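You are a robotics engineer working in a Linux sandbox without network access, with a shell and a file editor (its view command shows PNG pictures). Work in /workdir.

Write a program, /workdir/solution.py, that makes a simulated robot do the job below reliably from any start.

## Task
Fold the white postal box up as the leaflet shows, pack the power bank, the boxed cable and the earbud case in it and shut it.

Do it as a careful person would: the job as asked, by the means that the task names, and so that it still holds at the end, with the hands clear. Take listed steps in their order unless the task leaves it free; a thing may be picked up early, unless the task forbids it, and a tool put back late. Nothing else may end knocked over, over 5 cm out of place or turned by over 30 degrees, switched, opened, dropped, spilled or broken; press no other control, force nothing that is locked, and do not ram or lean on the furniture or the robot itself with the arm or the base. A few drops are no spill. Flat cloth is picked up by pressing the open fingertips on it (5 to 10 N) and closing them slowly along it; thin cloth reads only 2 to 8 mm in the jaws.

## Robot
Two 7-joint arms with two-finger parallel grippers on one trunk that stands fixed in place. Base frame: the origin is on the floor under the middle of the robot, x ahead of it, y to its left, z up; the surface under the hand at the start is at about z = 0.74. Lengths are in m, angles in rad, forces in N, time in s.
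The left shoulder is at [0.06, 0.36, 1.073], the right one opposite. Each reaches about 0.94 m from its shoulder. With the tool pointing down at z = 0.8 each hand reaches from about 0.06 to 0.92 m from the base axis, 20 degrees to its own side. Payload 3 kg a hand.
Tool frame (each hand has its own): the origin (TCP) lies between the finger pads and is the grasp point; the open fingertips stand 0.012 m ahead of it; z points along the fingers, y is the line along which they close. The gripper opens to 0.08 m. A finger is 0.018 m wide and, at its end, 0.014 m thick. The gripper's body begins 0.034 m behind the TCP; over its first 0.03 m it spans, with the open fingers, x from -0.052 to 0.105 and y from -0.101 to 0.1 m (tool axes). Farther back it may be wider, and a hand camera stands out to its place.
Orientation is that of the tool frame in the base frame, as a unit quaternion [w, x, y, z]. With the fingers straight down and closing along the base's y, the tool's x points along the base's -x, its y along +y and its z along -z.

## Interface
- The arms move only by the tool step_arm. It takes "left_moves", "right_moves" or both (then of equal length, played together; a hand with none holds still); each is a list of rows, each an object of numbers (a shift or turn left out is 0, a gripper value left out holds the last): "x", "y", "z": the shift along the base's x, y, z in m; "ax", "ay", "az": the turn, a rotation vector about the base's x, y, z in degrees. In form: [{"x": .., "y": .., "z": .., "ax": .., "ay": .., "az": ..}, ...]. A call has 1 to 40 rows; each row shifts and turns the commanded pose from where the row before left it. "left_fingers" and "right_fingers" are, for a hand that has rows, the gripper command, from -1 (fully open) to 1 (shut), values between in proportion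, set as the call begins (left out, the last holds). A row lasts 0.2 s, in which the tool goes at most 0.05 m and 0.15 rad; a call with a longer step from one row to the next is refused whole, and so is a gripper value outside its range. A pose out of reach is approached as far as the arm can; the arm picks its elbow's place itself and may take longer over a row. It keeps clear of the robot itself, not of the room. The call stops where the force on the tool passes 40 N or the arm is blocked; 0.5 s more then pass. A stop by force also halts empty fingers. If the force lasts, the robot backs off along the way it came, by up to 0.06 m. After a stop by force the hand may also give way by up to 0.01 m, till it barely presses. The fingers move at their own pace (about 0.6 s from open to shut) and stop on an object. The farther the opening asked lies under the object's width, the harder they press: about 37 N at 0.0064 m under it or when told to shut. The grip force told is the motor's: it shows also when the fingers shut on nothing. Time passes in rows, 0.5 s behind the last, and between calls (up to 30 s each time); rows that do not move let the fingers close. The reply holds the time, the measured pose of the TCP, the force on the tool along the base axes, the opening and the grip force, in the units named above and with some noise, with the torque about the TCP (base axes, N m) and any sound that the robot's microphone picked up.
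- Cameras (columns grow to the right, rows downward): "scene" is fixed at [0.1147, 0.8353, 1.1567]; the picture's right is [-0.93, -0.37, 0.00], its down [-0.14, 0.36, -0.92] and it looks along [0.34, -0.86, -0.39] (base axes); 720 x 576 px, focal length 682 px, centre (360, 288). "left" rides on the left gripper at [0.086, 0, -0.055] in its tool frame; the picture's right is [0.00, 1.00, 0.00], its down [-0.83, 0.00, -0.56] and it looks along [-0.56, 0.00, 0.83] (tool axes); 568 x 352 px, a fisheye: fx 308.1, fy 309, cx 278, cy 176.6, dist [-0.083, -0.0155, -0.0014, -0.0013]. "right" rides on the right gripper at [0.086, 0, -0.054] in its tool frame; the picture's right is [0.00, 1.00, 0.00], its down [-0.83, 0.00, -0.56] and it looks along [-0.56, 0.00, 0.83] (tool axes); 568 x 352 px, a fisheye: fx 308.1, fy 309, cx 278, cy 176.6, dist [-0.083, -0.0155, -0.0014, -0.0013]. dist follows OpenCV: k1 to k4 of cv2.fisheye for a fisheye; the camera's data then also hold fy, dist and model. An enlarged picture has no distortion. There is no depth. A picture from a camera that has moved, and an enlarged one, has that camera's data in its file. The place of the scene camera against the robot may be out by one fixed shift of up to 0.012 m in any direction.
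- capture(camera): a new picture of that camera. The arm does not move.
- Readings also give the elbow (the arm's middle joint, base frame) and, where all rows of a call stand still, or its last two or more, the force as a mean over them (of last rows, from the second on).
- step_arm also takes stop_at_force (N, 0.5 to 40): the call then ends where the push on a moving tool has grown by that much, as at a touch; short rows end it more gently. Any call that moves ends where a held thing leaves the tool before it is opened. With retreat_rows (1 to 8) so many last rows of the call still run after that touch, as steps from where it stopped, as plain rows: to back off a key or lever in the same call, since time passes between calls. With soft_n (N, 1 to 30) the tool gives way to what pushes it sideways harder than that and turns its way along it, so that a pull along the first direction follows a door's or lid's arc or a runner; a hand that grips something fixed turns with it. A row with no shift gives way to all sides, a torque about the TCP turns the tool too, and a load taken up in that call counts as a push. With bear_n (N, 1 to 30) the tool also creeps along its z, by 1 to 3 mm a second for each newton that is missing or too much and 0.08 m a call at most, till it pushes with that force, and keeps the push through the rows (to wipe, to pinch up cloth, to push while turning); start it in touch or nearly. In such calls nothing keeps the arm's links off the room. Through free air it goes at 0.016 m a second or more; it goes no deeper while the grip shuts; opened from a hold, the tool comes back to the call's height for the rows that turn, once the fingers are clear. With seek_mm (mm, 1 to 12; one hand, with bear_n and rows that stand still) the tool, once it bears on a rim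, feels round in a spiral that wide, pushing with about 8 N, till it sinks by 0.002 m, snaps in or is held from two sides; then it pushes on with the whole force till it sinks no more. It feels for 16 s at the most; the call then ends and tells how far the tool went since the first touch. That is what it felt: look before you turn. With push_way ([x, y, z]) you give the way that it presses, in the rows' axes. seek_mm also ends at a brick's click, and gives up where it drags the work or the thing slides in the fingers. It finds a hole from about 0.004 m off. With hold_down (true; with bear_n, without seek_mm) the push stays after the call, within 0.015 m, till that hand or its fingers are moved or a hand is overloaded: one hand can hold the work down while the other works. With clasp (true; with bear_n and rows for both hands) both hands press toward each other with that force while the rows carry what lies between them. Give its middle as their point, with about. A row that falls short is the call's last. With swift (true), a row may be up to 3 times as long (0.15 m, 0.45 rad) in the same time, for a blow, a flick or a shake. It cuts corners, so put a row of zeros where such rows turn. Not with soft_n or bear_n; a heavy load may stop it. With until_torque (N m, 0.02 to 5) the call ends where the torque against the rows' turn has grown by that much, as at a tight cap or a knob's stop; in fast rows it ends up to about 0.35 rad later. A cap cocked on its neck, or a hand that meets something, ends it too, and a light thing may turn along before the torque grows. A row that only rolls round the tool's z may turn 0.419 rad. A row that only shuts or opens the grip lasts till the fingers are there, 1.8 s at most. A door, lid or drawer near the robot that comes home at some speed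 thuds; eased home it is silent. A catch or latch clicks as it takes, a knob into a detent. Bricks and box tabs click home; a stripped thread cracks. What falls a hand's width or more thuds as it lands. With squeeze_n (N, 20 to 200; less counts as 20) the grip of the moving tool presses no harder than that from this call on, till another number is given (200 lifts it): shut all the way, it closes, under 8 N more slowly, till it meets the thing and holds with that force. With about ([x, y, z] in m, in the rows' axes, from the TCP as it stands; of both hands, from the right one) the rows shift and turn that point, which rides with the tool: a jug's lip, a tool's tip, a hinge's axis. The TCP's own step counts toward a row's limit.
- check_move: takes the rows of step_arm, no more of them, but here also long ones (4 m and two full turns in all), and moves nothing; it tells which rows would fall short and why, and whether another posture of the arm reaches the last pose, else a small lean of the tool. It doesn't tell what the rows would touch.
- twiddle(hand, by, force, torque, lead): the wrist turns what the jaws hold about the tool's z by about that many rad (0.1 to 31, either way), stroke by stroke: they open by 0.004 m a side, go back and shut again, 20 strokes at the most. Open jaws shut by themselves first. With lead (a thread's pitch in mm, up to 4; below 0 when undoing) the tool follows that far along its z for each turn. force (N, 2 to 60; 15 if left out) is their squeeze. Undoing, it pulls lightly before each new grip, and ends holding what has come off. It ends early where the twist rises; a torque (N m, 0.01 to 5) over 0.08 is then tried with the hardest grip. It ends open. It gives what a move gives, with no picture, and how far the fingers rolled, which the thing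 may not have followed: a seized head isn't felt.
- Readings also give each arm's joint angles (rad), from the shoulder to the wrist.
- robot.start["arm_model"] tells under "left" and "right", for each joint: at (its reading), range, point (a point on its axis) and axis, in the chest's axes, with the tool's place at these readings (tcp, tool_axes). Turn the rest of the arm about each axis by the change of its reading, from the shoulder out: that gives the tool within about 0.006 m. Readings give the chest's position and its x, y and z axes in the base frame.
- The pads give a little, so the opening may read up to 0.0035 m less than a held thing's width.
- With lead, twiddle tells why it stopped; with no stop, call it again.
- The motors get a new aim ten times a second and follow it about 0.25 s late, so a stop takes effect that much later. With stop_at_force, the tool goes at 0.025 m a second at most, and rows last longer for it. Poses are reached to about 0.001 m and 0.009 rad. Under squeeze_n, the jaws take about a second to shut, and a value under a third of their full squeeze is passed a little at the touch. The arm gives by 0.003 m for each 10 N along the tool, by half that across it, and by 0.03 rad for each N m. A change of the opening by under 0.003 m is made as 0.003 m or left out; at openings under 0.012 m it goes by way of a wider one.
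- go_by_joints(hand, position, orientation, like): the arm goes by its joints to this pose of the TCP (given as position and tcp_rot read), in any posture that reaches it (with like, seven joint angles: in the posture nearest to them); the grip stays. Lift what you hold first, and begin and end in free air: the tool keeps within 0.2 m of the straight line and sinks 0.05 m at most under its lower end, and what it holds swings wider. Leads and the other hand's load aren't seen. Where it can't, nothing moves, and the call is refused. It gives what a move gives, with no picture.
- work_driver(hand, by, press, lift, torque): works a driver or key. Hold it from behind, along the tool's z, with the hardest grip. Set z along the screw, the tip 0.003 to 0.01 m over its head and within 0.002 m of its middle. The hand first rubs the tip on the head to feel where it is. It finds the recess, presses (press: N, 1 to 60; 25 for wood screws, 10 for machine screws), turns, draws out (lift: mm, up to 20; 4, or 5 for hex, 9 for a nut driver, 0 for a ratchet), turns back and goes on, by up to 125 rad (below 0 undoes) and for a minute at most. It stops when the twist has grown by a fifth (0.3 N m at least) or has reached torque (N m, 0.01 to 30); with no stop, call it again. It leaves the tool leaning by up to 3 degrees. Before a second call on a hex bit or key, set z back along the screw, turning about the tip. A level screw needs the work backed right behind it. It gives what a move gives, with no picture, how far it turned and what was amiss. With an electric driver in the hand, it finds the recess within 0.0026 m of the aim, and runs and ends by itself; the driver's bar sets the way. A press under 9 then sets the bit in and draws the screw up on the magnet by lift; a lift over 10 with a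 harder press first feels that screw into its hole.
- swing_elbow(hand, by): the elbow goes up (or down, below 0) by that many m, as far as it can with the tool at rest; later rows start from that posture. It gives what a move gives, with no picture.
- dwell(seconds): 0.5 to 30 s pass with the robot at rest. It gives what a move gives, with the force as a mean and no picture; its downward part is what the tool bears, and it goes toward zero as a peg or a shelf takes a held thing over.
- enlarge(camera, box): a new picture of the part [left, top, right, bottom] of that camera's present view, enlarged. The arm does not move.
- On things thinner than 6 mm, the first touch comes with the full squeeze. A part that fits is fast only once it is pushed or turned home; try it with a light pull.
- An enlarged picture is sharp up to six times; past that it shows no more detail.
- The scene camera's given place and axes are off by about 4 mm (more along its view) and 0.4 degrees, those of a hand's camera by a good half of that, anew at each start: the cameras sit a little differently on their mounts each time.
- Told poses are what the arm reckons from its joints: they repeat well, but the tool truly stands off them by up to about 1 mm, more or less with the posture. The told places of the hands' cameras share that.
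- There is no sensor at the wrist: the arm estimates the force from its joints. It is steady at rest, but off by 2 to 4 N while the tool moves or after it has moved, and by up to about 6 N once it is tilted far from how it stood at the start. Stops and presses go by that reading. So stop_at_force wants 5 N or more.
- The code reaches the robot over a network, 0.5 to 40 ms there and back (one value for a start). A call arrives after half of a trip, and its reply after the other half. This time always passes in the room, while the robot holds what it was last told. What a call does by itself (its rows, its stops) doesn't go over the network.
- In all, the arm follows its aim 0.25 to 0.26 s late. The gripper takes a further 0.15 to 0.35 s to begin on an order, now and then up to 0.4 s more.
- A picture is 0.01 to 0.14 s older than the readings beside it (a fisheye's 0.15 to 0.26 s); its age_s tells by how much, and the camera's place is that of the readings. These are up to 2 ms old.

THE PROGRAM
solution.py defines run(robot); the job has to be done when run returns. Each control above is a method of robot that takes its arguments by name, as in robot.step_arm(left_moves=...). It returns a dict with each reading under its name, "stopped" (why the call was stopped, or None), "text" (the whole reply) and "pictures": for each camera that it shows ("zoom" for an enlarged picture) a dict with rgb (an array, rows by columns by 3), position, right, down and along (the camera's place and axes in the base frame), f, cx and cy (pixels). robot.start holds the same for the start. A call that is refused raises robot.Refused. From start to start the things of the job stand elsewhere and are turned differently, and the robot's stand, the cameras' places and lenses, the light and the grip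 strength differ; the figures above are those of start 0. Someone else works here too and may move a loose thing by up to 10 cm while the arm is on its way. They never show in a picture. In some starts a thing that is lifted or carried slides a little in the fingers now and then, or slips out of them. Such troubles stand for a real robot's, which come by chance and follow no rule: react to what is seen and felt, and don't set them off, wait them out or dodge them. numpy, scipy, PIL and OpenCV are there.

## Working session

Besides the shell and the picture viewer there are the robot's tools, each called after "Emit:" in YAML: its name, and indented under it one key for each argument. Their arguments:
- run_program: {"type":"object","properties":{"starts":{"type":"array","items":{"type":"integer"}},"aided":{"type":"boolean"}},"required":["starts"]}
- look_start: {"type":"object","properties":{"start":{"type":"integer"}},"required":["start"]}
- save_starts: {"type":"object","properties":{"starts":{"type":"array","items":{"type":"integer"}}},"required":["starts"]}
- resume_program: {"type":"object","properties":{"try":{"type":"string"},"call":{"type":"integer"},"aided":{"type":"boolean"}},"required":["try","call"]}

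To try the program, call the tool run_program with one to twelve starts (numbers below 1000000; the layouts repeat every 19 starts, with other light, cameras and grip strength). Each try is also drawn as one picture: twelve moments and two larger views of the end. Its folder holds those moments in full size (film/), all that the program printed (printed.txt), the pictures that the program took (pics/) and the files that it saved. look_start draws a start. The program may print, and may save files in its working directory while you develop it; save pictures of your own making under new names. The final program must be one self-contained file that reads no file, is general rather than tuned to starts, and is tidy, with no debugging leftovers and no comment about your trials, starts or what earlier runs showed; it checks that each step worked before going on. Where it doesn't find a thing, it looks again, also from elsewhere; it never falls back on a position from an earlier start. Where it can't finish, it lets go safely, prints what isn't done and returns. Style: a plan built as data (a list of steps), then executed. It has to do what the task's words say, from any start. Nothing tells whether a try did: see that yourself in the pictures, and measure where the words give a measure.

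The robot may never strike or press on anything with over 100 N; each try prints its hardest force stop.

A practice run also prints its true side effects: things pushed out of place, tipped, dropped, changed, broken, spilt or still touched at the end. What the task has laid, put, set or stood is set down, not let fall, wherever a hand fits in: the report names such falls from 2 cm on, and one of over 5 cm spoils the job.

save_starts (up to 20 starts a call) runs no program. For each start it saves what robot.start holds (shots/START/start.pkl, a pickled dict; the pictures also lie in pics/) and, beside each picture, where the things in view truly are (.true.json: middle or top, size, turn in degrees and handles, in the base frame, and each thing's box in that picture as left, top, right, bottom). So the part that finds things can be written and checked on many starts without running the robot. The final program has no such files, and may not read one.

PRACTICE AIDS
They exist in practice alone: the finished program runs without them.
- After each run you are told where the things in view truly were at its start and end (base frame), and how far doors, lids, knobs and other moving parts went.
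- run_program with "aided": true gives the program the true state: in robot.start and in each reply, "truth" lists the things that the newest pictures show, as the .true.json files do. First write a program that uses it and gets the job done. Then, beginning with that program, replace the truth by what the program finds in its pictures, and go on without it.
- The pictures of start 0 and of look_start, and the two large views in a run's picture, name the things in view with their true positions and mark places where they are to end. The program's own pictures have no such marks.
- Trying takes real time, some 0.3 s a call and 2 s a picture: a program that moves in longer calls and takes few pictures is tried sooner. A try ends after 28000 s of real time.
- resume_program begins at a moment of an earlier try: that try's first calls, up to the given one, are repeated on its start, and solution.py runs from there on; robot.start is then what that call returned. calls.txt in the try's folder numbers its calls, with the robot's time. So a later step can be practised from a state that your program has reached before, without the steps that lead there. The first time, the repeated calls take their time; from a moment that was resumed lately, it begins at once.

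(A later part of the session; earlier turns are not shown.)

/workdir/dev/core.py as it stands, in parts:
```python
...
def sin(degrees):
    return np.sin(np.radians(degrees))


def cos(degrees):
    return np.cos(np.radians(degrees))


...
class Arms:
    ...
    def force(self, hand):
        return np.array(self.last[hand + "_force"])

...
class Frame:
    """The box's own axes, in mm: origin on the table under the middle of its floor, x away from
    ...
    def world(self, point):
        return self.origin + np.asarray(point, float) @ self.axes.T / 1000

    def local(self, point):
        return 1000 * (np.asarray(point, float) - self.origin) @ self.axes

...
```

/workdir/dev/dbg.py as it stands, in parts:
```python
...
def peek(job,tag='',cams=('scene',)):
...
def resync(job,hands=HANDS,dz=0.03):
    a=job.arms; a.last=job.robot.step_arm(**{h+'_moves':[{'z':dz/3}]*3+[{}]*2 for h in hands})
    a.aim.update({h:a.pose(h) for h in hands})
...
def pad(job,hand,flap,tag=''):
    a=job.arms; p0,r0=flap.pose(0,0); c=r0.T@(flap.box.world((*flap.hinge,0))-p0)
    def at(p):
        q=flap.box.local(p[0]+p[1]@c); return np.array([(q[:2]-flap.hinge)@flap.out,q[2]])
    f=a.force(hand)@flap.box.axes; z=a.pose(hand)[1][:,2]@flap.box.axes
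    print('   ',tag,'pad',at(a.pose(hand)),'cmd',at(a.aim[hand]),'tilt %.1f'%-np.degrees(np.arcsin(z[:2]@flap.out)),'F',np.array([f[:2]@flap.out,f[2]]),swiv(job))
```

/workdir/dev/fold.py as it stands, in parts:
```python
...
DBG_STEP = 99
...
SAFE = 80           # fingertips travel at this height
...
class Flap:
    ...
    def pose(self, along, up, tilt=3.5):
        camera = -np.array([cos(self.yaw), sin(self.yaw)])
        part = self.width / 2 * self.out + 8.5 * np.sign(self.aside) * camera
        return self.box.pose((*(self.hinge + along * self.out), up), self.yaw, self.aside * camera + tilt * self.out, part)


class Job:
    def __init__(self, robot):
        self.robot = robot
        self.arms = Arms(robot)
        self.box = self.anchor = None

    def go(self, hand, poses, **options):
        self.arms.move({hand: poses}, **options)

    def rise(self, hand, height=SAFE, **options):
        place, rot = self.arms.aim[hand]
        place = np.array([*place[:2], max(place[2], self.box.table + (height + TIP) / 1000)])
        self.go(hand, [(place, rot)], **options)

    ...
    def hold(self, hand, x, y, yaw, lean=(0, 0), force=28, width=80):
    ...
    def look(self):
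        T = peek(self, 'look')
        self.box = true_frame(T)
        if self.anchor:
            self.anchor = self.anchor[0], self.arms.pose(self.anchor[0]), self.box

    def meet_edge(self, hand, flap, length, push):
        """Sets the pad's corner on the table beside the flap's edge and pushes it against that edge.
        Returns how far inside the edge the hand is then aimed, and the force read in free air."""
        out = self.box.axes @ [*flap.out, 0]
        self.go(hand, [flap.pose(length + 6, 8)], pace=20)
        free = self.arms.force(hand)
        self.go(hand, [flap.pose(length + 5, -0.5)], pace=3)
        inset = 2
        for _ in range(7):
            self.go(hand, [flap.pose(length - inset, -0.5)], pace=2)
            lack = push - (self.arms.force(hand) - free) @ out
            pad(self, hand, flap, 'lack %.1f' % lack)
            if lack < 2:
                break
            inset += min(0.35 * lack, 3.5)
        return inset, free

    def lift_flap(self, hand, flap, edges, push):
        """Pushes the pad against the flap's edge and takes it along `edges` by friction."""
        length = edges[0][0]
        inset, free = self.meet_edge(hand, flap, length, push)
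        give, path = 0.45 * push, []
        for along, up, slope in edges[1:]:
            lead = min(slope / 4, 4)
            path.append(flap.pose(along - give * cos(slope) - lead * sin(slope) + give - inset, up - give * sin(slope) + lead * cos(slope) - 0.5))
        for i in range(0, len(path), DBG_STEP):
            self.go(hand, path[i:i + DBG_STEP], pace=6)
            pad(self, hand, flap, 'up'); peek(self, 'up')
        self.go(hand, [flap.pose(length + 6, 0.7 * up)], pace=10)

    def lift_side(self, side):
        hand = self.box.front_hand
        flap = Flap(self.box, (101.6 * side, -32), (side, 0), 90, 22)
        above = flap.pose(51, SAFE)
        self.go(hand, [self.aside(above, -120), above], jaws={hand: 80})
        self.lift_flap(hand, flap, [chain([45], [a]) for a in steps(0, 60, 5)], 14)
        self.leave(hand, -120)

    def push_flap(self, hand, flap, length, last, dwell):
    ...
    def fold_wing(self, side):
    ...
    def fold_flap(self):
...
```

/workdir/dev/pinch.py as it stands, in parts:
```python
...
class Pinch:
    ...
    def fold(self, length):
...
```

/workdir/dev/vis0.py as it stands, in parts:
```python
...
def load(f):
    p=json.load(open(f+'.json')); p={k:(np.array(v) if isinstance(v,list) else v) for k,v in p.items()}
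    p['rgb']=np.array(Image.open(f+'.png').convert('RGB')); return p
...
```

```bash
cd /workdir && cat dev/dbg.py && cat dev/e22.py && cat dev/e23.py && cat dev/e18.py && cat dev/e13.py && cat mk.sh pr.sh
```

```text
# ---- debugging helpers
np.set_printoptions(precision=1, suppress=True, linewidth=200)
PIV={'inner wall':(0,-.1285),'wall top':(0,-.1216),'front wall':(0,-.0766),'right front ear':(.1247,-.0731),'left front ear':(-.1247,-.0731),'right lid wing':(.097,.1933),'left lid wing':(-.097,.1933),'right back ear':(.1247,.0731),'left back ear':(-.1247,.0731),'right side':(.1016,0),'left side':(-.1016,0),'lid':(0,.1216),'lid flap':(0,.2646),'back wall':(0,.0766)}
def true_frame(th):
    A=[(0,0)];Bq=[th['white postal box']['centre'][:2]]
    for k,v in PIV.items():
        t=th.get('white postal box '+k)
        if t and t['pivot'][2]<0.7435: A.append(v);Bq.append(t['pivot'][:2])
    if len(A)<4: return Frame(*Bq[0],th['white postal box']['yaw'])
    A=np.array(A);Bq=np.array(Bq);a=A-A.mean(0);b=Bq-Bq.mean(0)
    yaw=np.degrees(np.arctan2((a[:,0]*b[:,1]-a[:,1]*b[:,0]).sum(),(a*b).sum()))
    return Frame(*(Bq.mean(0)-turn('z',yaw)[:2,:2]@A.mean(0)),yaw)
def peek(job,tag='',cams=('scene',)):
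    T={}
    for c in cams:
        if c=='zoom':
            sc=job.robot.start['pictures']['scene'] if 'scene' in job.robot.start.get('pictures',{}) else job.robot.capture(camera='scene')['pictures']['scene']
            d=job.box.world([0,20,30])-sc['position']; z=d@sc['along']; u,v=sc['cx']+sc['f']*(d@sc['right'])/z, sc['cy']+sc['f']*(d@sc['down'])/z; w=sc['f']*0.2/z
            r=job.robot.enlarge(camera='scene',box=[max(0,int(u-w)),max(0,int(v-w*.8)),min(720,int(u+w)),min(576,int(v+w*.8))])
        else: r=job.robot.capture(camera=c)
        for t in r.get('truth',[]): T[t['name']]=t
    bx=T.get('white postal box')
    ab=lambda k:''.join(w[0] if i<len(k.split())-1 else w[:4] for i,w in enumerate(k.split()))
    print('  ##',tag,'t=%.0f'%job.arms.last['clock'],bx and (job.box.local(bx['centre']),bx['yaw'],bx['tilt']),' '.join('%s=%.0f'%(ab(k[17:]),t['now']) for k,t in T.items() if 'now' in t and abs(t['now'])>1))
    return T
def tell(job,hand,tag=''):
    a=job.arms; tip=lambda p:job.box.local(p[0]+p[1][:,2]*0.012)
    print('   ',tag,hand[0],tip(a.pose(hand)),'err',tip(a.pose(hand))-tip(a.aim[hand]),'F',a.force(hand)@job.box.axes,'o=%.1f'%a.opening(hand),*[(k,v) for k,v in a.last.items() if 'sound' in k or 'hear' in k or 'micro' in k])
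def resync(job,hands=HANDS,dz=0.03):
    a=job.arms; a.last=job.robot.step_arm(**{h+'_moves':[{'z':dz/3}]*3+[{}]*2 for h in hands})
    a.aim.update({h:a.pose(h) for h in hands})
def swiv(job):
    o=[]
    for h in HANDS:
        sg=1 if h=='left' else -1; sh=np.array([.06,.36*sg,1.073]); p,r=job.arms.pose(h); u=p-0.21*r[:,2]-sh; u/=np.linalg.norm(u)
        e=np.array(job.arms.last[h+'_elbow'])-sh; up=np.array([0,0,1.])-u*u[2]; up/=np.linalg.norm(up)
        o.append(round(float(np.degrees(np.arctan2(e@np.cross(up,u)*sg,e@up)))))
    return o
def pad(job,hand,flap,tag=''):
    a=job.arms; p0,r0=flap.pose(0,0); c=r0.T@(flap.box.world((*flap.hinge,0))-p0)
    def at(p):
        q=flap.box.local(p[0]+p[1]@c); return np.array([(q[:2]-flap.hinge)@flap.out,q[2]])
    f=a.force(hand)@flap.box.axes; z=a.pose(hand)[1][:,2]@flap.box.axes
    print('   ',tag,'pad',at(a.pose(hand)),'cmd',at(a.aim[hand]),'tilt %.1f'%-np.degrees(np.arcsin(z[:2]@flap.out)),'F',np.array([f[:2]@flap.out,f[2]]),swiv(job))

def run(robot):
    j=Job(robot); b=j.box=Frame(0.452,0.05,2.257); W,L=b.front_hand,b.lid_hand
    resync(j,(W,),0.07); j.leave(W,-100); j.look(); b=j.box
    j.hold(L,0,250,-90,(0,20),force=22); j.look()
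    for s in (1,-1):
        j.fold_ear(s,1); peek(j,'ear')
    j.leave(W,0); j.leave(L,300); j.look(); b=j.box
    j.go(W,[b.pose((0,60,SAFE),90)])
    j.hold(W,0,178,90,(0,-14),force=30,width=70); j.look(); print('CALL',j.arms.last['clock'],j.box.x,j.box.y,j.box.yaw)
    for s in (1,-1):
        j.fold_wing(s); j.look()
    print('CALL',j.arms.last['clock'],j.box.x,j.box.y,j.box.yaw)

def run(robot):
    j=Job(robot); b=j.box=Frame(0.4512,0.051,2.8); W,L=b.front_hand,b.lid_hand
    j.anchor=W,j.arms.pose(W),b; j.look()
    j.fold_wing(-1); j.look(); print('CALL',j.arms.last['clock'],j.box.x,j.box.y,j.box.yaw)
    resync(j,(W,),0.09); b=j.box
    j.go(W,[b.pose((22,120,SAFE),180,(20,0))])
    j.hold(W,18,170,180,(20,0),force=30,width=70); j.look()
    j.go(L,[b.pose((-60,340,SAFE),-90),b.pose((-60,340,SAFE),0)])
    j.fold_flap(); j.look(); print('CALL',j.arms.last['clock'],j.box.x,j.box.y,j.box.yaw)

def run(robot):
    j=Job(robot); b=j.box=Frame(0.45105535,0.0465524,2.032); W,L=b.front_hand,b.lid_hand
    j.look(); j.raise_front()
    j.rise(W); resync(j,(L,),0.03)
    j.hold(L,0,66,-90,(0,4),force=30); j.look(); print('CALL',j.arms.last['clock'],j.box.x,j.box.y,j.box.yaw)
    j.roll_front()

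def run(robot):
    j=Job(robot); b=j.box=Frame(0.4545,0.046,2); W,L=b.front_hand,b.lid_hand
    resync(j,(L,),0.03); j.look()
    j.hold(L,0,45,-90,(0,4),force=30); j.look()
    for s in (1,-1):
        j.fold_side(s); peek(j,'side')
    j.rise(L)
    j.hold(L,0,105,-90,(0,4),force=20); j.look()
    j.go(W,[j.box.pose((0,-130,SAFE),90),j.box.pose((0,-130,SAFE),0)])
    for s in (1,-1):
        j.fold_ear(s,-1); peek(j,'ear')
    j.leave(W,-170); j.rise(L)
    j.hold(L,0,35,-90,(0,4),force=30); j.look(); print('CALL',j.arms.last['clock'],j.box.x,j.box.y,j.box.yaw)
    j.lift_front(); j.look(); print('CALL',j.arms.last['clock'],j.box.x,j.box.y,j.box.yaw)
#!/bin/bash
cd /workdir; cat "$@" > solution.py; python3 -m py_compile solution.py
#!/bin/bash
d=$(ls -d /workdir/runs/* | tail -1); echo $d; sed -e 's/array(//; s/\]), /] /; s/  */ /g' $d/printed.txt | cut -c1-${W:-150} | head -${1:-60} | tail -n +${2:-1}
```

```bash
cd /workdir && cat dev/kin.py dev/kin2.py dev/post.py dev/vis0.py dev/lay.py; ls pics | head -50; ls runs | tail -5
```

```text
import pickle,numpy as np
from scipy.spatial.transform import Rotation as R
from scipy.optimize import least_squares
M=pickle.load(open('/workdir/runs/013_start18/log.pkl','rb'))[0]
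CH=np.array([0,0,1.073])
def fk(h,q):
    m=M[h]; Rm=np.eye(3); t=np.zeros(3); pts=[];axs=[]
    for i in range(7):
        p=np.array(m['point'][i]); a=np.array(m['axis'][i]); a=a/np.linalg.norm(a)
        pts.append(Rm@p+t+CH); axs.append(Rm@a)
        r=R.from_rotvec(a*(q[i]-m['at'][i])).as_matrix()
        t=Rm@(p-r@p)+t; Rm=Rm@r
    return np.array(pts),np.array(axs),Rm@np.array(m['tcp'])+t+CH,Rm@np.array(m['tool_axes']).T
def ik(h,pose,like,w=0.02):
    like=np.array(like,float); lo,hi=np.array(M[h]['range']).T
    def f(q,w):
        _,_,p,r=fk(h,q)
        return np.r_[(p-pose[0])*5,R.from_matrix(r@pose[1].T).as_rotvec(),w*(q-like)]
    s=least_squares(f,np.clip(like,lo+1e-3,hi-1e-3),bounds=(lo,hi),args=(w,))
    like=s.x; s=least_squares(f,s.x,bounds=(lo,hi),args=(0.002,))
    return s.x,np.linalg.norm(s.fun[:6])
def seg(a,b,c,d):
    s=np.linspace(0,1,25)[:,None]; P=a+(b-a)*s; Q=c+(d-c)*s
    return np.linalg.norm(P[:,None]-Q[None],axis=2).min()
def segs(h,q):
    pts,axs,p,r=fk(h,q); z=r[:,2]
    top=p-0.207*z
    return dict(fore=(pts[3],pts[4]),w6=(pts[4]-0.03*axs[5],pts[4]+0.03*axs[5]),l7=(top-0.03*z,p-0.11*z),hand=(p-0.065*z-0.07*r[:,1],p-0.065*z+0.07*r[:,1]))
def dists(ql,qr):
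    A=segs('left',ql);B=segs('right',qr)
    return {(a,b):seg(*A[a],*B[b]) for a in A for b in B}
if __name__=='__main__':
    np.set_printoptions(precision=3,suppress=True,linewidth=200)
    log=pickle.load(open('/workdir/runs/013_start18/log.pkl','rb'))[1]
    for i,l in enumerate(log):
        if 'left' not in l['goal'] and len(l['goal']['right']) and l['goal']['right'][-1][0][1]>l['aim0']['right'][0][1]:
            d=dists(l['q']['left'],l['q']['right']); k=sorted(d,key=d.get)[:4]
            print(i,'guard' if any('reach' in e for e in l['extra']) else 'force','%2.0f'%np.linalg.norm(l['F']['right']),[(a+'-'+b,int(1000*d[a,b])) for a,b in k])
    q,e=ik('right',(np.array([.55,-.03,.76]),np.diag([-1.,1,-1])),[.5,.5,0,2,0,.7,0]);print(q,e)
    d=dists([0.778,0.532,0.056,2.3,-0.087,0.309,-0.592],[0.897,0.597,-0.361,2.201,1.276,0.574,-2.189]);print([(a+'-'+b,int(1000*d[a,b])) for a,b in sorted(d,key=d.get)[:4]])
def swivel(h,q):
    pts,_,_,_=fk(h,q); u=pts[4]-pts[0]; u/=np.linalg.norm(u); e=pts[3]-pts[0]; e-=u*(e@u)
    up=np.array([0,0,1.])-u*u[2]; up/=np.linalg.norm(up); out=np.cross(up,u)*(1 if h=='left' else -1)
    return np.degrees(np.arctan2(e@out,e@up))
def iks(h,pose,sw,like):
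    lo,hi=np.array(M[h]['range']).T
    def f(q):
        _,_,p,r=fk(h,q)
        return np.r_[(p-pose[0])*5,R.from_matrix(r@pose[1].T).as_rotvec(),0.1*np.radians(swivel(h,q)-sw)]
    s=least_squares(f,np.clip(like,lo+1e-3,hi-1e-3),bounds=(lo,hi))
    return s.x,np.linalg.norm(s.fun[:6])
RAD=dict(hand=42,l7=53,w6=55,fore=60)
def margin(ql,qr):
    d=dists(ql,qr); m={k:1000*v-RAD[k[0]]-RAD[k[1]] for k,v in d.items()}; k=min(m,key=m.get); return m[k],k
import sys,pickle; sys.path.insert(0,'/workdir/dev')
from kin import *
def caps(h,q,s=1,pil=45):
    pts,axs,p,r=fk(h,q); z=r[:,2]; w=pts[4]
    f=axs[4]*np.sign(axs[4]@(w-pts[3])); a6=axs[5]*s
    top=p-0.2104*z; d=r[:,0]*np.cos(np.radians(pil))+r[:,1]*np.sin(np.radians(pil))
    return dict(el=(pts[3]-0.06*axs[3],pts[3]+0.06*axs[3],60),f0=(w-0.31*f,w-0.21*f,60),f1=(w-0.2*f+0.08*a6,w-0.06*f+0.08*a6,25),
      w6=(w-0.01*a6,w+0.07*a6,50),l7=(top-0.06*z,top+0.08*z,40),pil=(top+0.082*z+0.055*d,top+0.082*z+0.065*d,30),br=(w,top,45))
def gaps(ql,qr,sl=1,sr=1,pil=45):
    A=caps('left',ql,sl,pil);B=caps('right',qr,sr,pil)
    return {(a,b):1000*seg(*A[a][:2],*B[b][:2])-A[a][2]-B[b][2] for a in A for b in B}
if __name__=='__main__':
    ev=[(why=='guard' or 'row' in tag,tag,ql,qr) for f in ('039','040') for tag,why,pl,pr,ql,qr in pickle.load(open('/workdir/runs/%s_start5/guard.pkl'%f,'rb'))]
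    log=pickle.load(open('/workdir/runs/013_start18/log.pkl','rb'))[1]
    ev+=[(True,'013',l['q']['left'],l['q']['right']) for l in log if any('reach' in e for e in l['extra'])]
    for sl in (1,-1):
      for sr in (1,-1):
        for pil in (45,135,-45,-135):
            g=[min(gaps(ql,qr,sl,sr,pil).values()) for e,t,ql,qr in ev]
            a=np.array([x for x,e in zip(g,ev) if e[0]]); b=np.array([x for x,e in zip(g,ev) if not e[0]])
            print(sl,sr,pil,np.round(a).astype(int),'free min',np.round(np.sort(b)[:4]))
import sys; sys.path.insert(0,'/workdir/dev')
from kin2 import *
exec(open('/workdir/dev/core.py').read())
np.set_printoptions(precision=2,suppress=True,linewidth=200)
def clear(ql,qr):
    g={}
    for sl in (1,-1):
        for sr in (1,-1):
            for k,v in gaps(ql,qr,sl,sr).items():
                if 'pil' not in k: g[k]=min(g.get(k,999),v)
    k=min(g,key=g.get); return '%4.0f %s-%s'%(g[k],*k)
if __name__=='__main__':
  for bx in (0.42,0.5,0.62):
    b=Frame(bx,-0.03,0)
    for sw in (0,20,40,60):
        ql,e=iks('left',b.pose((0,28,6),-90,(0,20)),sw,[0,.5,-.3,2.2,0,.5,1]); out=[]
        qr=[0,.5,.3,2.2,0,.5,-1]
        for x in (105,70,-105):
            qr,e2=iks('right',b.pose((x,-30,20),90,(0,-22)),sw,qr); out.append(clear(ql,qr)+' e%.2f'%e2)
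            if x==105: q1=qr
        print(bx,sw,'e%.2f'%e,out,ql,q1)
  print(np.array(M['left']['range']).T)
import numpy as np, json, cv2
from PIL import Image
def load(f):
    p=json.load(open(f+'.json')); p={k:(np.array(v) if isinstance(v,list) else v) for k,v in p.items()}
    p['rgb']=np.array(Image.open(f+'.png').convert('RGB')); return p
def project(p,P):
    d=np.asarray(P,float)-p['position']; x=d@p['right']; y=d@p['down']; z=d@p['along']
    if p.get('model')=='fisheye':
        r=np.hypot(x,y)+1e-12; t=np.arctan2(r,z); k=p['dist']; td=t*(1+k[0]*t**2+k[1]*t**4+k[2]*t**6+k[3]*t**8)
        return np.stack([p['cx']+p['f']*td*x/r,p['cy']+p['fy']*td*y/r],-1)
    return np.stack([p['cx']+p['f']*x/z,p['cy']+p.get('fy',p['f'])*y/z],-1)
def ortho(p,c,yaw,xr,yr,res=0.0005,z=0.743):
    X,Y=np.meshgrid(np.arange(xr[0],xr[1],res),np.arange(yr[1],yr[0],-res))
    a=np.radians(yaw); P=np.stack([c[0]+X*np.cos(a)-Y*np.sin(a),c[1]+X*np.sin(a)+Y*np.cos(a),z+0*X],-1)
    uv=(project(p,P)-0.5).astype(np.float32)
    return cv2.remap(p['rgb'],uv[...,0],uv[...,1],cv2.INTER_CUBIC)
import json,pickle,numpy as np
def truth(s):
    th={}
    for c in ['scene','left','right']:
        for t in json.load(open(f'/workdir/shots/{s}/pics/000_{c}.true.json'))['things']: th[t['name']]=t
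    return th
PIV={'inner wall':(0,-.1285),'wall top':(0,-.1216),'front wall':(0,-.0766),'right front ear':(.1247,-.0731),'left front ear':(-.1247,-.0731),'right lid wing':(.097,.1933),'left lid wing':(-.097,.1933),'right back ear':(.1247,.0731),'left back ear':(-.1247,.0731),'right side':(.1016,0),'left side':(-.1016,0),'lid':(0,.1216),'lid flap':(0,.2646),'back wall':(0,.0766)}
def boxpose(th):
    A=[(0,0)];Bq=[th['white postal box']['centre'][:2]]
    for k,v in PIV.items():
        t=th.get('white postal box '+k)
        if t: A.append(v);Bq.append(t['pivot'][:2])
    A=np.array(A);Bq=np.array(Bq);a=A-A.mean(0);b=Bq-Bq.mean(0)
    yaw=np.arctan2((a[:,0]*b[:,1]-a[:,1]*b[:,0]).sum(),(a*b).sum()); R=np.array([[np.cos(yaw),-np.sin(yaw)],[np.sin(yaw),np.cos(yaw)]])
    return Bq.mean(0)-R@A.mean(0),yaw
def start(s): return pickle.load(open(f'/workdir/shots/{s}/start.pkl','rb'))
all_scene.png
lay.png
leaf.png
t.png
055_start5
056_start5
057_start5
058_start5
059_start5
```

View /workdir/pics/lay.png

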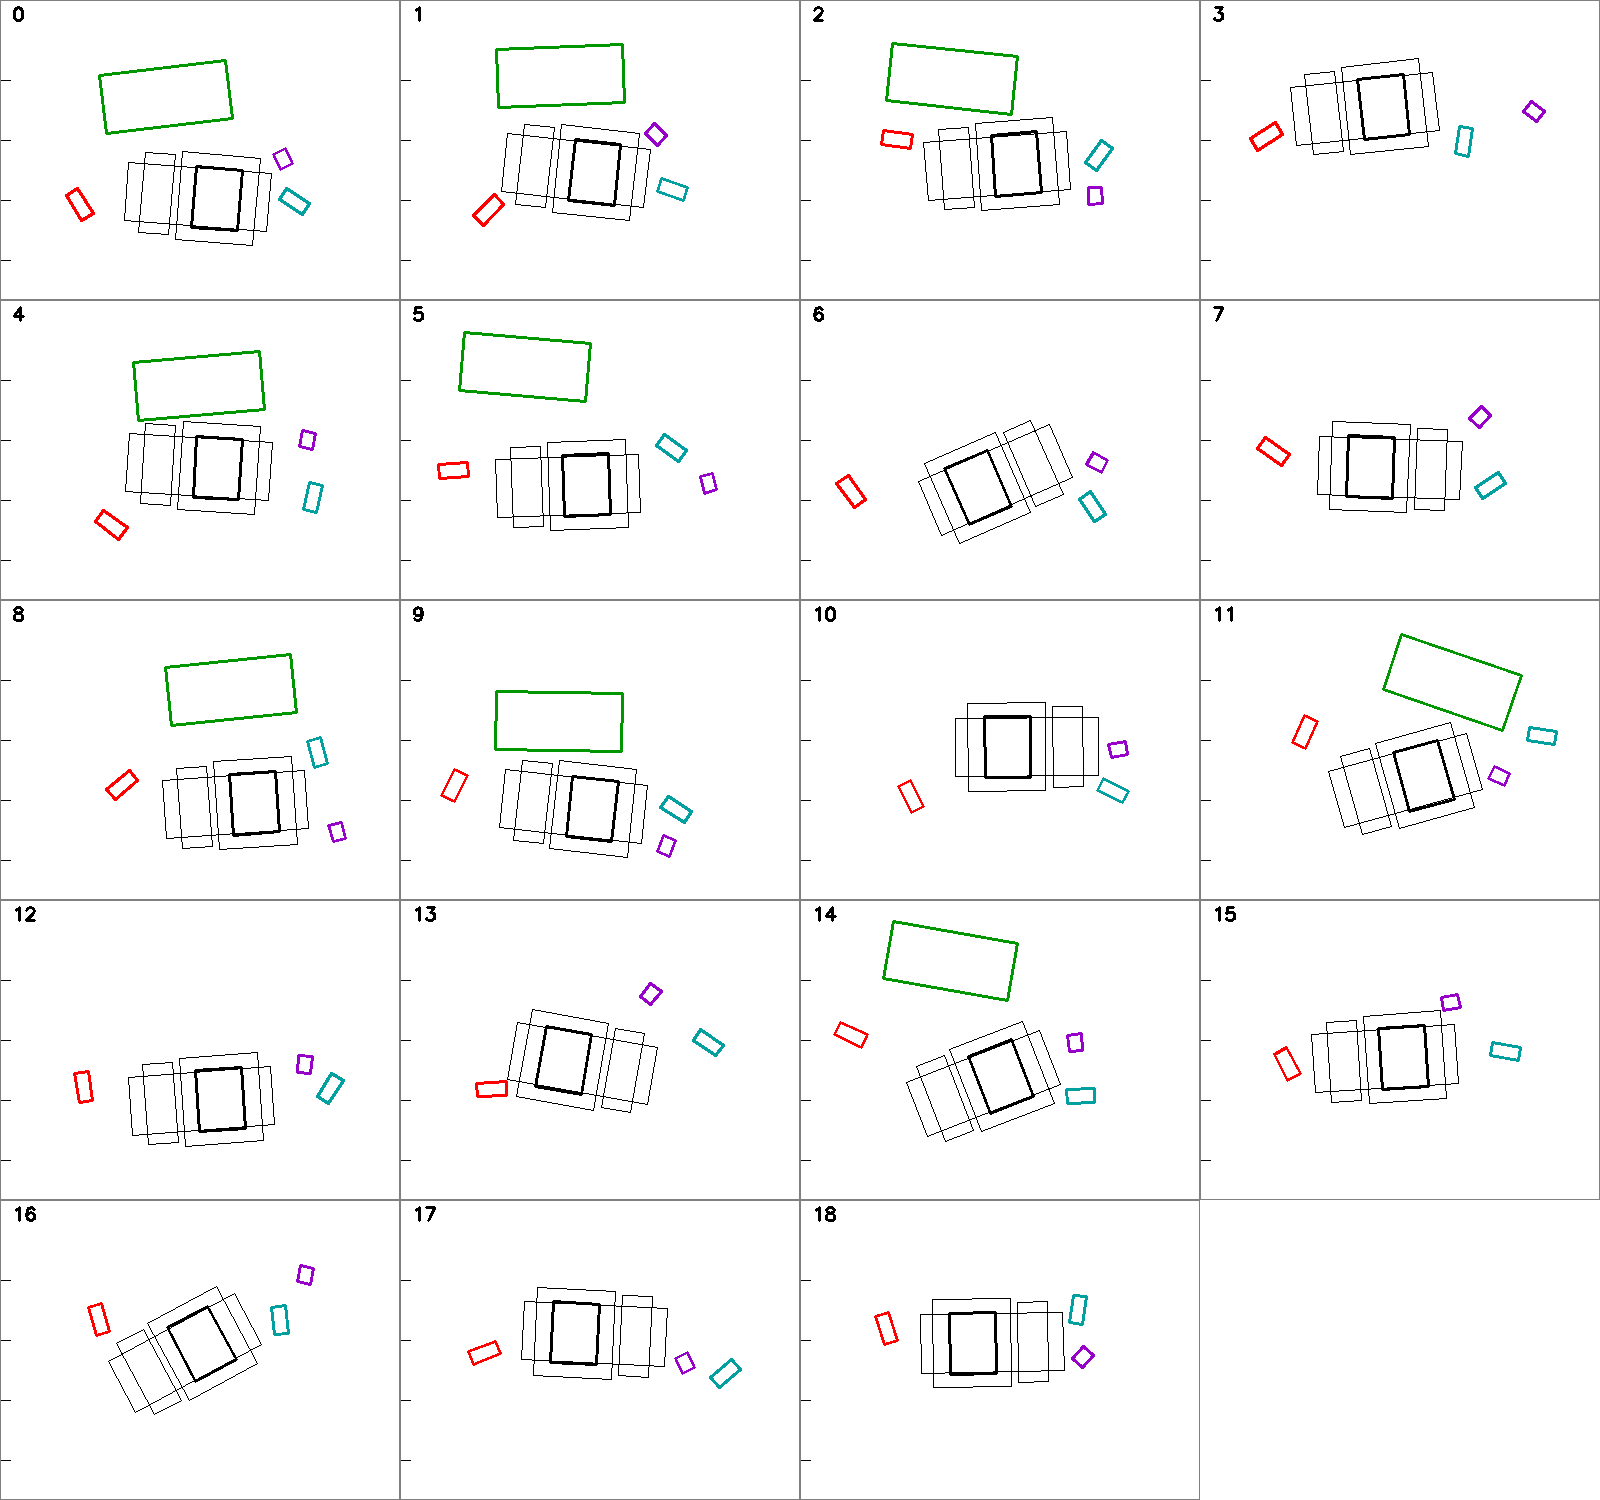

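View /workdir/pics/leaf.png

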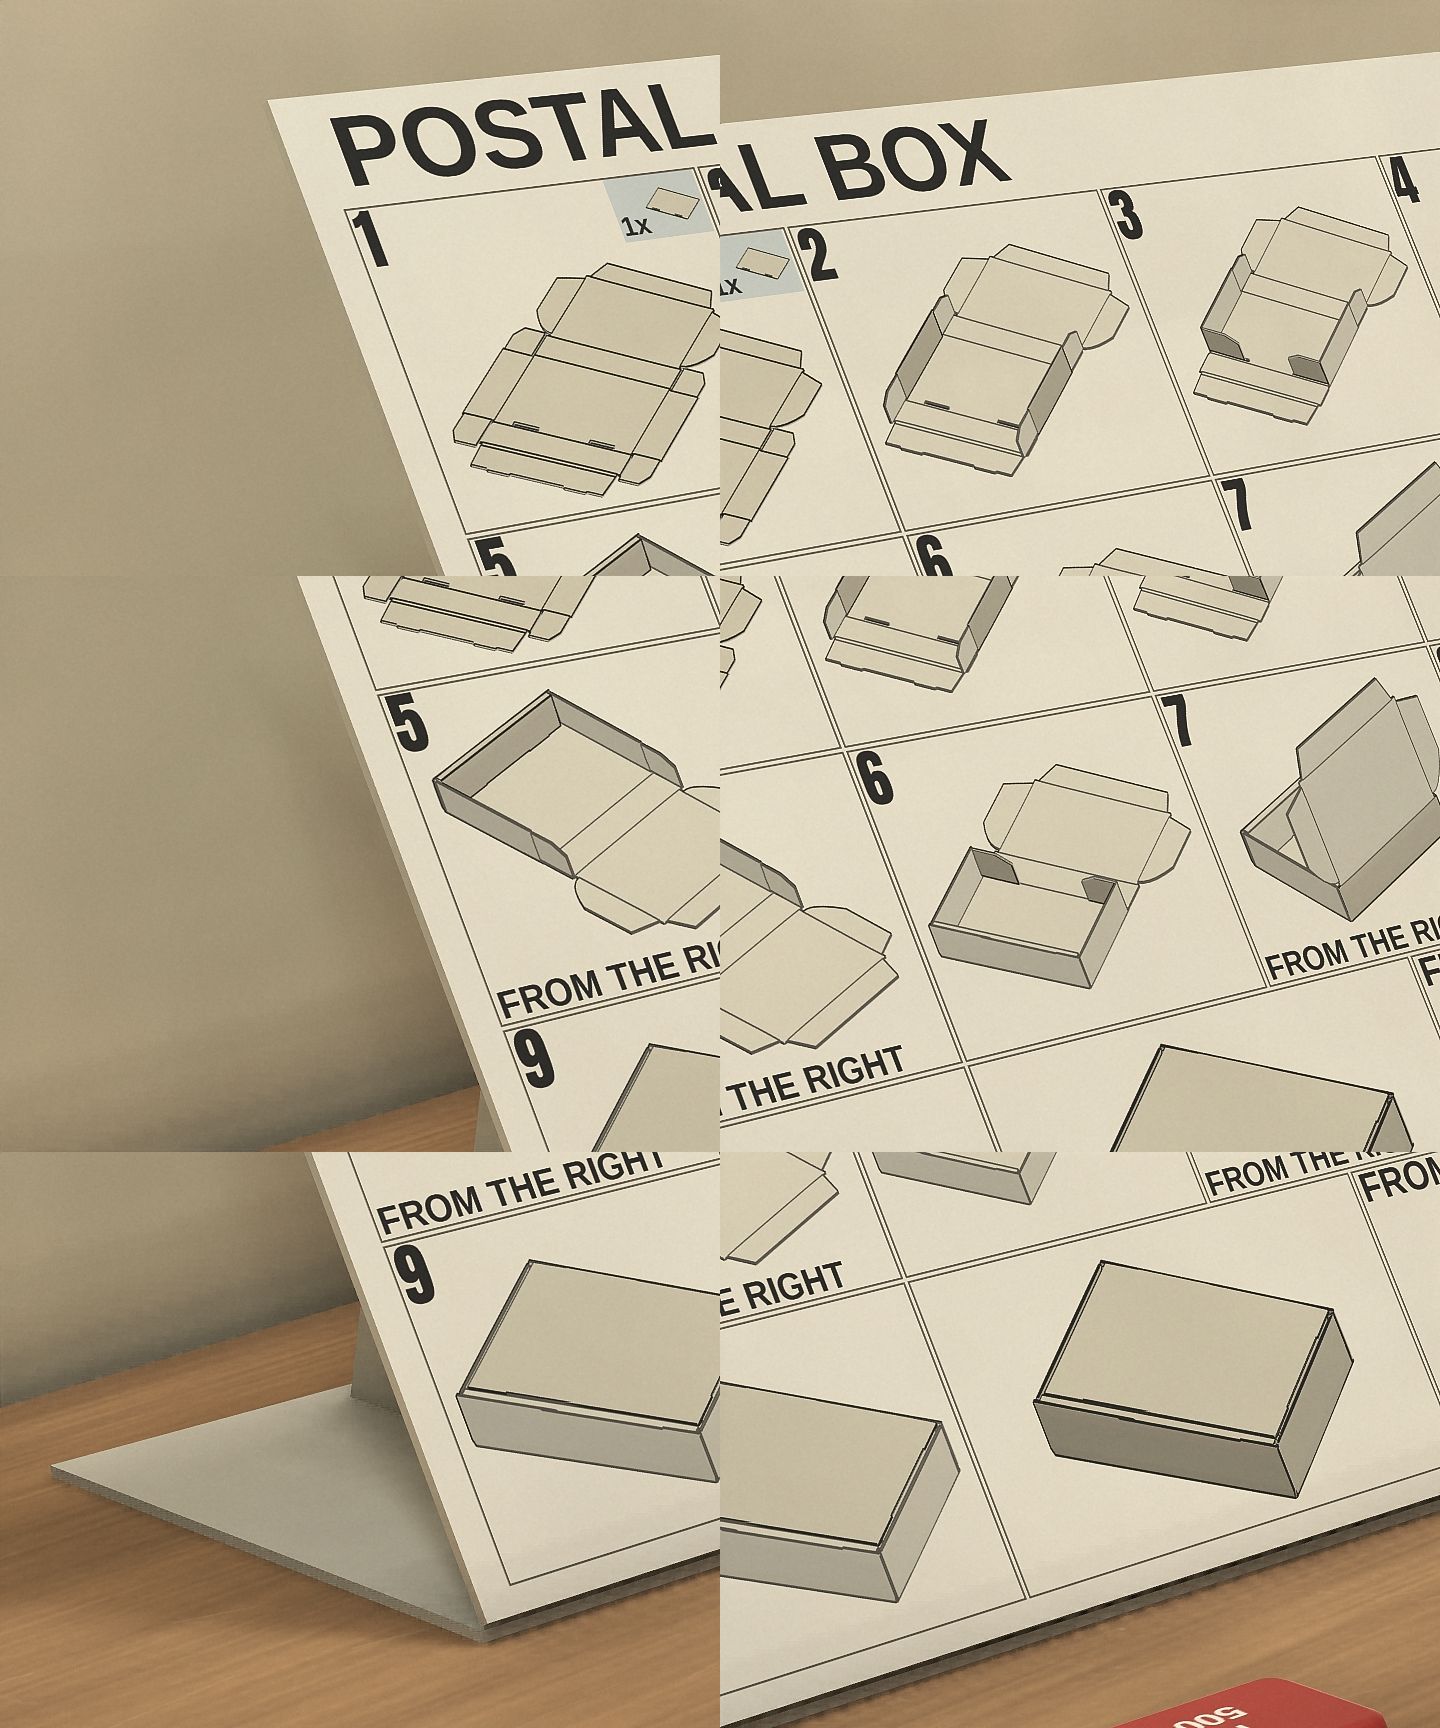

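```bash
cd /workdir && cat runs/059_start5/printed.txt | cut -c1-170 | tail -40; ls runs/059_start5; tail -30 runs/059_start5/calls.txt | cut -c1-150; python3 -c "
import json
t=json.load(open('shots/5/pics/000_scene.true.json'))
print(t.keys())
for x in t['things']: print(x)
" | cut -c1-420
```

```text
  ## look t=327 (array([-0.2,  0. ,  2. ]), 3.0, 0) rlwing=95 lbear=91 rbear=91 lside=92 rside=89 iwall=97 wtop=82 fwall=89
    lack 1.1 pad [42.8  0.6] cmd [35.  -0.5] tilt 1.7 F [15.5 16. ] [5, 55]
    up pad [18.1 26.6] cmd [16.6 27.3] tilt 3.2 F [ 2.  -0.8] [3, 55]
  ## up t=337 (array([-0. ,  0.3,  2. ]), 3.0, 0) rlwing=95 lbear=91 rbear=91 rside=89 lside=92 iwall=97 wtop=82 fwall=89
  ## look t=338 (array([-0. ,  0.3,  2. ]), 3.0, 0) rlwing=95 lbear=91 rbear=91 lside=92 rside=89 iwall=97 wtop=82 fwall=89
    over l [-30.9 218.3  17. ] err [-0.4  0.3 -0.9] F [-0.7  2.7 -0.1] o=79.9
  ## over t=345 (array([ 0.9, -0.8,  2. ]), 2.0, 0) rlwing=95 lbear=91 rbear=91 lside=92 rside=89 iwall=97 wtop=82 fwall=89
  ## look t=360 (array([-0.4, -0.5,  2. ]), 2.0, 0) rlwing=95 lbear=91 rbear=91 lside=92 rside=89 iwall=97 wtop=82 fwall=89
CALL 359.6 0.4524096062673934 0.05040676755461489 1.9789406972987975
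    hold r [ 18.4 170.2   5.6] err [ 1.9  2.7 14.3] F [-1.9 -2.6 29. ] o=70.2
  ## look t=370 (array([-0.4, -0.4,  2. ]), 2.0, 0) rlwing=95 rbear=91 lbear=91 rside=89 lside=92 iwall=97 wtop=82 fwall=89
Traceback (most recent call last):
  File "solution.py", line 430, in run
    j.go(L,[b.pose((-60,340,SAFE),-90),b.pose((-60,340,SAFE),0)])
    ~~~~^^^^^^^^^^^^^^^^^^^^^^^^^^^^^^^^^^^^^^^^^^^^^^^^^^^^^^^^^
  File "solution.py", line 209, in go
    self.arms.move({hand: poses}, **options)
    ~~~~~~~~~~~~~~^^^^^^^^^^^^^^^^^^^^^^^^^^
  File "solution.py", line 85, in move
    raise Failed("the arm stopped: %s" % trouble)
<run_path>.Failed: the arm stopped: row 1 (row 1: joint 6, 7 at its end (1 is at the shoulder); short by 0.01 m and 0.052 rad)
calls.txt
film
film.png
pics
printed.txt
solution.py
205 323.0 s dwell
206 325.1 s step_arm
207 326.1 s step_arm
208 327.0 s step_arm
209 327.0 s capture
210 330.2 s step_arm
211 331.5 s step_arm
212 332.7 s step_arm
213 334.0 s step_arm
214 337.0 s step_arm
215 337.0 s capture
216 338.2 s step_arm
217 338.2 s capture
218 339.4 s step_arm
219 344.9 s step_arm
220 344.9 s capture
221 355.4 s dwell
222 357.6 s step_arm
223 358.5 s step_arm
224 359.6 s step_arm
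225 359.6 s capture
226 361.2 s step_arm
227 364.1 s step_arm
228 365.5 s step_arm
229 367.2 s step_arm
230 368.4 s step_arm
231 369.3 s step_arm
232 370.3 s step_arm
233 370.3 s capture
234 371.1 s step_arm
dict_keys(['time_s', 'things'])
{'name': 'white postal box', 'centre': [0.451, 0.046, 0.741], 'size': [0.203, 0.153, 0.003], 'yaw': 2.0, 'tilt': 0, 'foot_top_z': [0.74, 0.743], 'box': [353, 296, 459, 340]}
{'name': 'power bank', 'centre': [0.5, 0.49, 0.75], 'size': [0.098, 0.046, 0.021], 'yaw': 94.0, 'tilt': 0, 'foot_top_z': [0.74, 0.761], 'box': [280, 395, 321, 437]}
{'name': 'white postal box inside', 'top': [0.451, 0.047, 0.743], 'size': [0.176, 0.116], 'yaw': 2.0}
{'name': 'boxed cable', 'centre': [0.575, -0.237, 0.75], 'size': [0.092, 0.044, 0.02], 'yaw': 54.0, 'tilt': 0, 'foot_top_z': [0.74, 0.76], 'box': [378, 249, 417, 269]}
{'name': 'earbud case', 'centre': [0.457, -0.36, 0.75], 'size': [0.056, 0.044, 0.021], 'yaw': -166.0, 'tilt': 0, 'foot_top_z': [0.74, 0.761], 'box': [444, 241, 465, 254]}
{'name': 'white postal box right lid wing', 'centre': [0.558, 0.246, 0.741], 'handles': [[0.57, 0.256, 0.741]], 'moves': 'turns', 'axis': [0.04, -1.0, 0.0], 'pivot': [0.541, 0.242, 0.741], 'now': 0.0, 'shut_open': [90.0, 0.0], 'box': [309, 335, 346, 366]}
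{'name': 'box leaflet', 'centre': [0.844, 0.251, 0.873], 'size': [0.42, 0.193, 0.265], 'yaw': -95.0, 'tilt': 0, 'foot_top_z': [0.74, 1.005], 'box': [103, 182, 295, 384]}
{'name': 'white postal box inner wall', 'centre': [0.457, -0.105, 0.741], 'handles': [[0.457, -0.119, 0.741]], 'moves': 'turns', 'axis': [-1.0, -0.04, 0.0], 'pivot': [0.456, -0.083, 0.741], 'now': 0.0, 'shut_open': [90.0, 0.0], 'box': [384, 280, 466, 299]}
{'name': 'white postal box right back ear', 'centre': [0.572, 0.149, 0.741], 'handles': [[0.567, 0.168, 0.741]], 'moves': 'turns', 'axis': [1.0, 0.04, 0.0], 'pivot': [0.573, 0.123, 0.741], 'now': 0.0, 'shut_open': [90.0, 0.0], 'box': [330, 321, 352, 335]}
{'name': 'white postal box wall top', 'centre': [0.456, -0.079, 0.741], 'moves': 'turns', 'axis': [-1.0, -0.04, 0.0], 'pivot': [0.455, -0.076, 0.741], 'now': -0.0, 'shut_open': [90.0, 0.0], 'box': [383, 287, 463, 300]}
{'name': 'white postal box right front ear', 'centre': [0.579, -0.052, 0.741], 'handles': [[0.575, -0.074, 0.741]], 'moves': 'turns', 'axis': [-1.0, -0.04, 0.0], 'pivot': [0.578, -0.023, 0.741], 'now': -0.0, 'shut_open': [90.0, 0.0], 'box': [359, 284, 382, 296]}
{'name': 'white postal box front wall', 'centre': [0.455, -0.054, 0.741], 'moves': 'turns', 'axis': [-1.0, -0.04, 0.0], 'pivot': [0.454, -0.031, 0.741], 'now': -0.0, 'shut_open': [90.0, 0.0], 'box': [375, 288, 464, 309]}
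{'name': 'white postal box lid', 'centre': [0.444, 0.239, 0.741], 'moves': 'turns', 'axis': [1.0, 0.04, 0.0], 'pivot': [0.447, 0.167, 0.741], 'now': 0.0, 'shut_open': [90.0, 0.0], 'box': [322, 334, 435, 386]}
{'name': 'white postal box lid flap', 'centre': [0.441, 0.328, 0.741], 'handles': [[0.441, 0.339, 0.741]], 'moves': 'turns', 'axis': [1.0, 0.04, 0.0], 'pivot': [0.442, 0.31, 0.741], 'now': 0.0, 'shut_open': [90.0, 0.0], 'box': [323, 368, 413, 394]}
{'name': 'white postal box back wall', 'centre': [0.448, 0.145, 0.741], 'moves': 'turns', 'axis': [1.0, 0.04, 0.0], 'pivot': [0.448, 0.122, 0.741], 'now': -0.0, 'shut_open': [90.0, 0.0], 'box': [345, 325, 442, 351]}
{'name': 'white postal box right side', 'centre': [0.575, 0.05, 0.741], 'moves': 'turns', 'axis': [0.04, -1.0, 0.0], 'pivot': [0.553, 0.049, 0.741], 'now': 0.0, 'shut_open': [90.0, 0.0], 'box': [334, 293, 375, 325]}
```

```bash
cd /workdir && python3 - <<'E'
import re
s=open('dev/fold.py').read()
a=s.index('    def meet_edge'); b=s.index('    def lift_side')
new='''    def meet_edge(self, hand, flap, length, push):
        """Feels for the table beside the flap's edge, and pushes the pad's corner against that edge just clear of it.
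        Returns how far inside the edge and how high the hand is then aimed."""
        out = self.box.axes @ [*flap.out, 0]
        self.go(hand, [flap.pose(length + 5, 8)], pace=20)
        free = self.arms.force(hand)
        self.go(hand, [flap.pose(length + 4, -1.5)], pace=3)
        level = np.clip(flap.corner(self.arms.pose(hand))[1], 0, 2) + 0.4
        pad(self, hand, flap, 'level %.1f' % level)
        inset = 2
        self.go(hand, [flap.pose(length + 4, level)], pace=3)
        for _ in range(7):
            self.go(hand, [flap.pose(length - inset, level)], pace=2)
            felt = self.arms.force(hand) - free
            lack = push - felt @ out
            pad(self, hand, flap, 'lack %.1f' % lack)
            if felt[2] > 6:
                level += 0.15 * felt[2]
            elif lack < 2:
                break
            else:
                inset += min(0.35 * lack, 3.5)
        return inset, level

    def lift_flap(self, hand, flap, edges, push):
        """Pushes the pad against the flap's edge and takes it along `edges` by friction."""
        length = edges[0][0]
        inset, level = self.meet_edge(hand, flap, length, push)
        give, path = 0.45 * push, []
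        for along, up, slope in edges[1:]:
            lead = min(slope / 4, 4)
            path.append(flap.pose(along - give * cos(slope) - lead * sin(slope) + give - inset, up - give * sin(slope) + lead * cos(slope) + min(level - 1, 0)))
        for i in range(0, len(path), DBG_STEP):
            self.go(hand, path[i:i + DBG_STEP], pace=6)
            pad(self, hand, flap, 'up'); peek(self, 'up')
        self.go(hand, [flap.pose(length + 6, 0.7 * up)], pace=10)

'''
s=s[:a]+new+s[b:]
s=s.replace('''

class Job:''','''
    def corner(self, pose):
        """How far out and how high the pad's corner is with the tool at `pose`."""
        place, rot = self.pose(0, 0)
        point = self.box.local(pose[0] + pose[1] @ rot.T @ (self.box.world((*self.hinge, 0)) - place))
        return (point[:2] - self.hinge) @ self.out, point[2]


class Job:''',1)
open('dev/fold.py','w').write(s)
E
cat > dev/e24.py <<'E'

def run(robot):
    j=Job(robot); b=j.box=Frame(0.4512,0.051,2.8); W,L=b.front_hand,b.lid_hand
    resync(j,(W,),0.03); j.look(); b=j.box
    j.hold(W,0,135,90,(0,-14),force=18,width=70)
    p,r=j.arms.aim[W]; j.go(W,[(p+[0.045,-0.11,0],r)],pace=10); j.rise(W); j.look(); b=j.box; print(b.x,b.y,b.yaw)
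    j.hold(W,0,178,90,(0,-14),force=30,width=70); j.look()
    j.fold_wing(-1); j.look(); print('CALL',j.arms.last['clock'],j.box.x,j.box.y,j.box.yaw)
    j.rise(W); b=j.box
    j.go(W,[b.pose((22,120,SAFE),180,(20,0))])
    j.hold(W,18,170,180,(20,0),force=30,width=70); j.look()
    print(j.arms.last['left_joint angles'])
    j.go(L,[b.pose((-12,340,SAFE),-90),b.pose((-12,340,SAFE),0)])
    print(j.arms.last['left_joint angles'])
    j.fold_flap(); j.look(); print('CALL',j.arms.last['clock'],j.box.x,j.box.y,j.box.yaw)
E
./mk.sh dev/core.py dev/dbg.py dev/fold.py dev/e24.py
```

```text
(no output)
```

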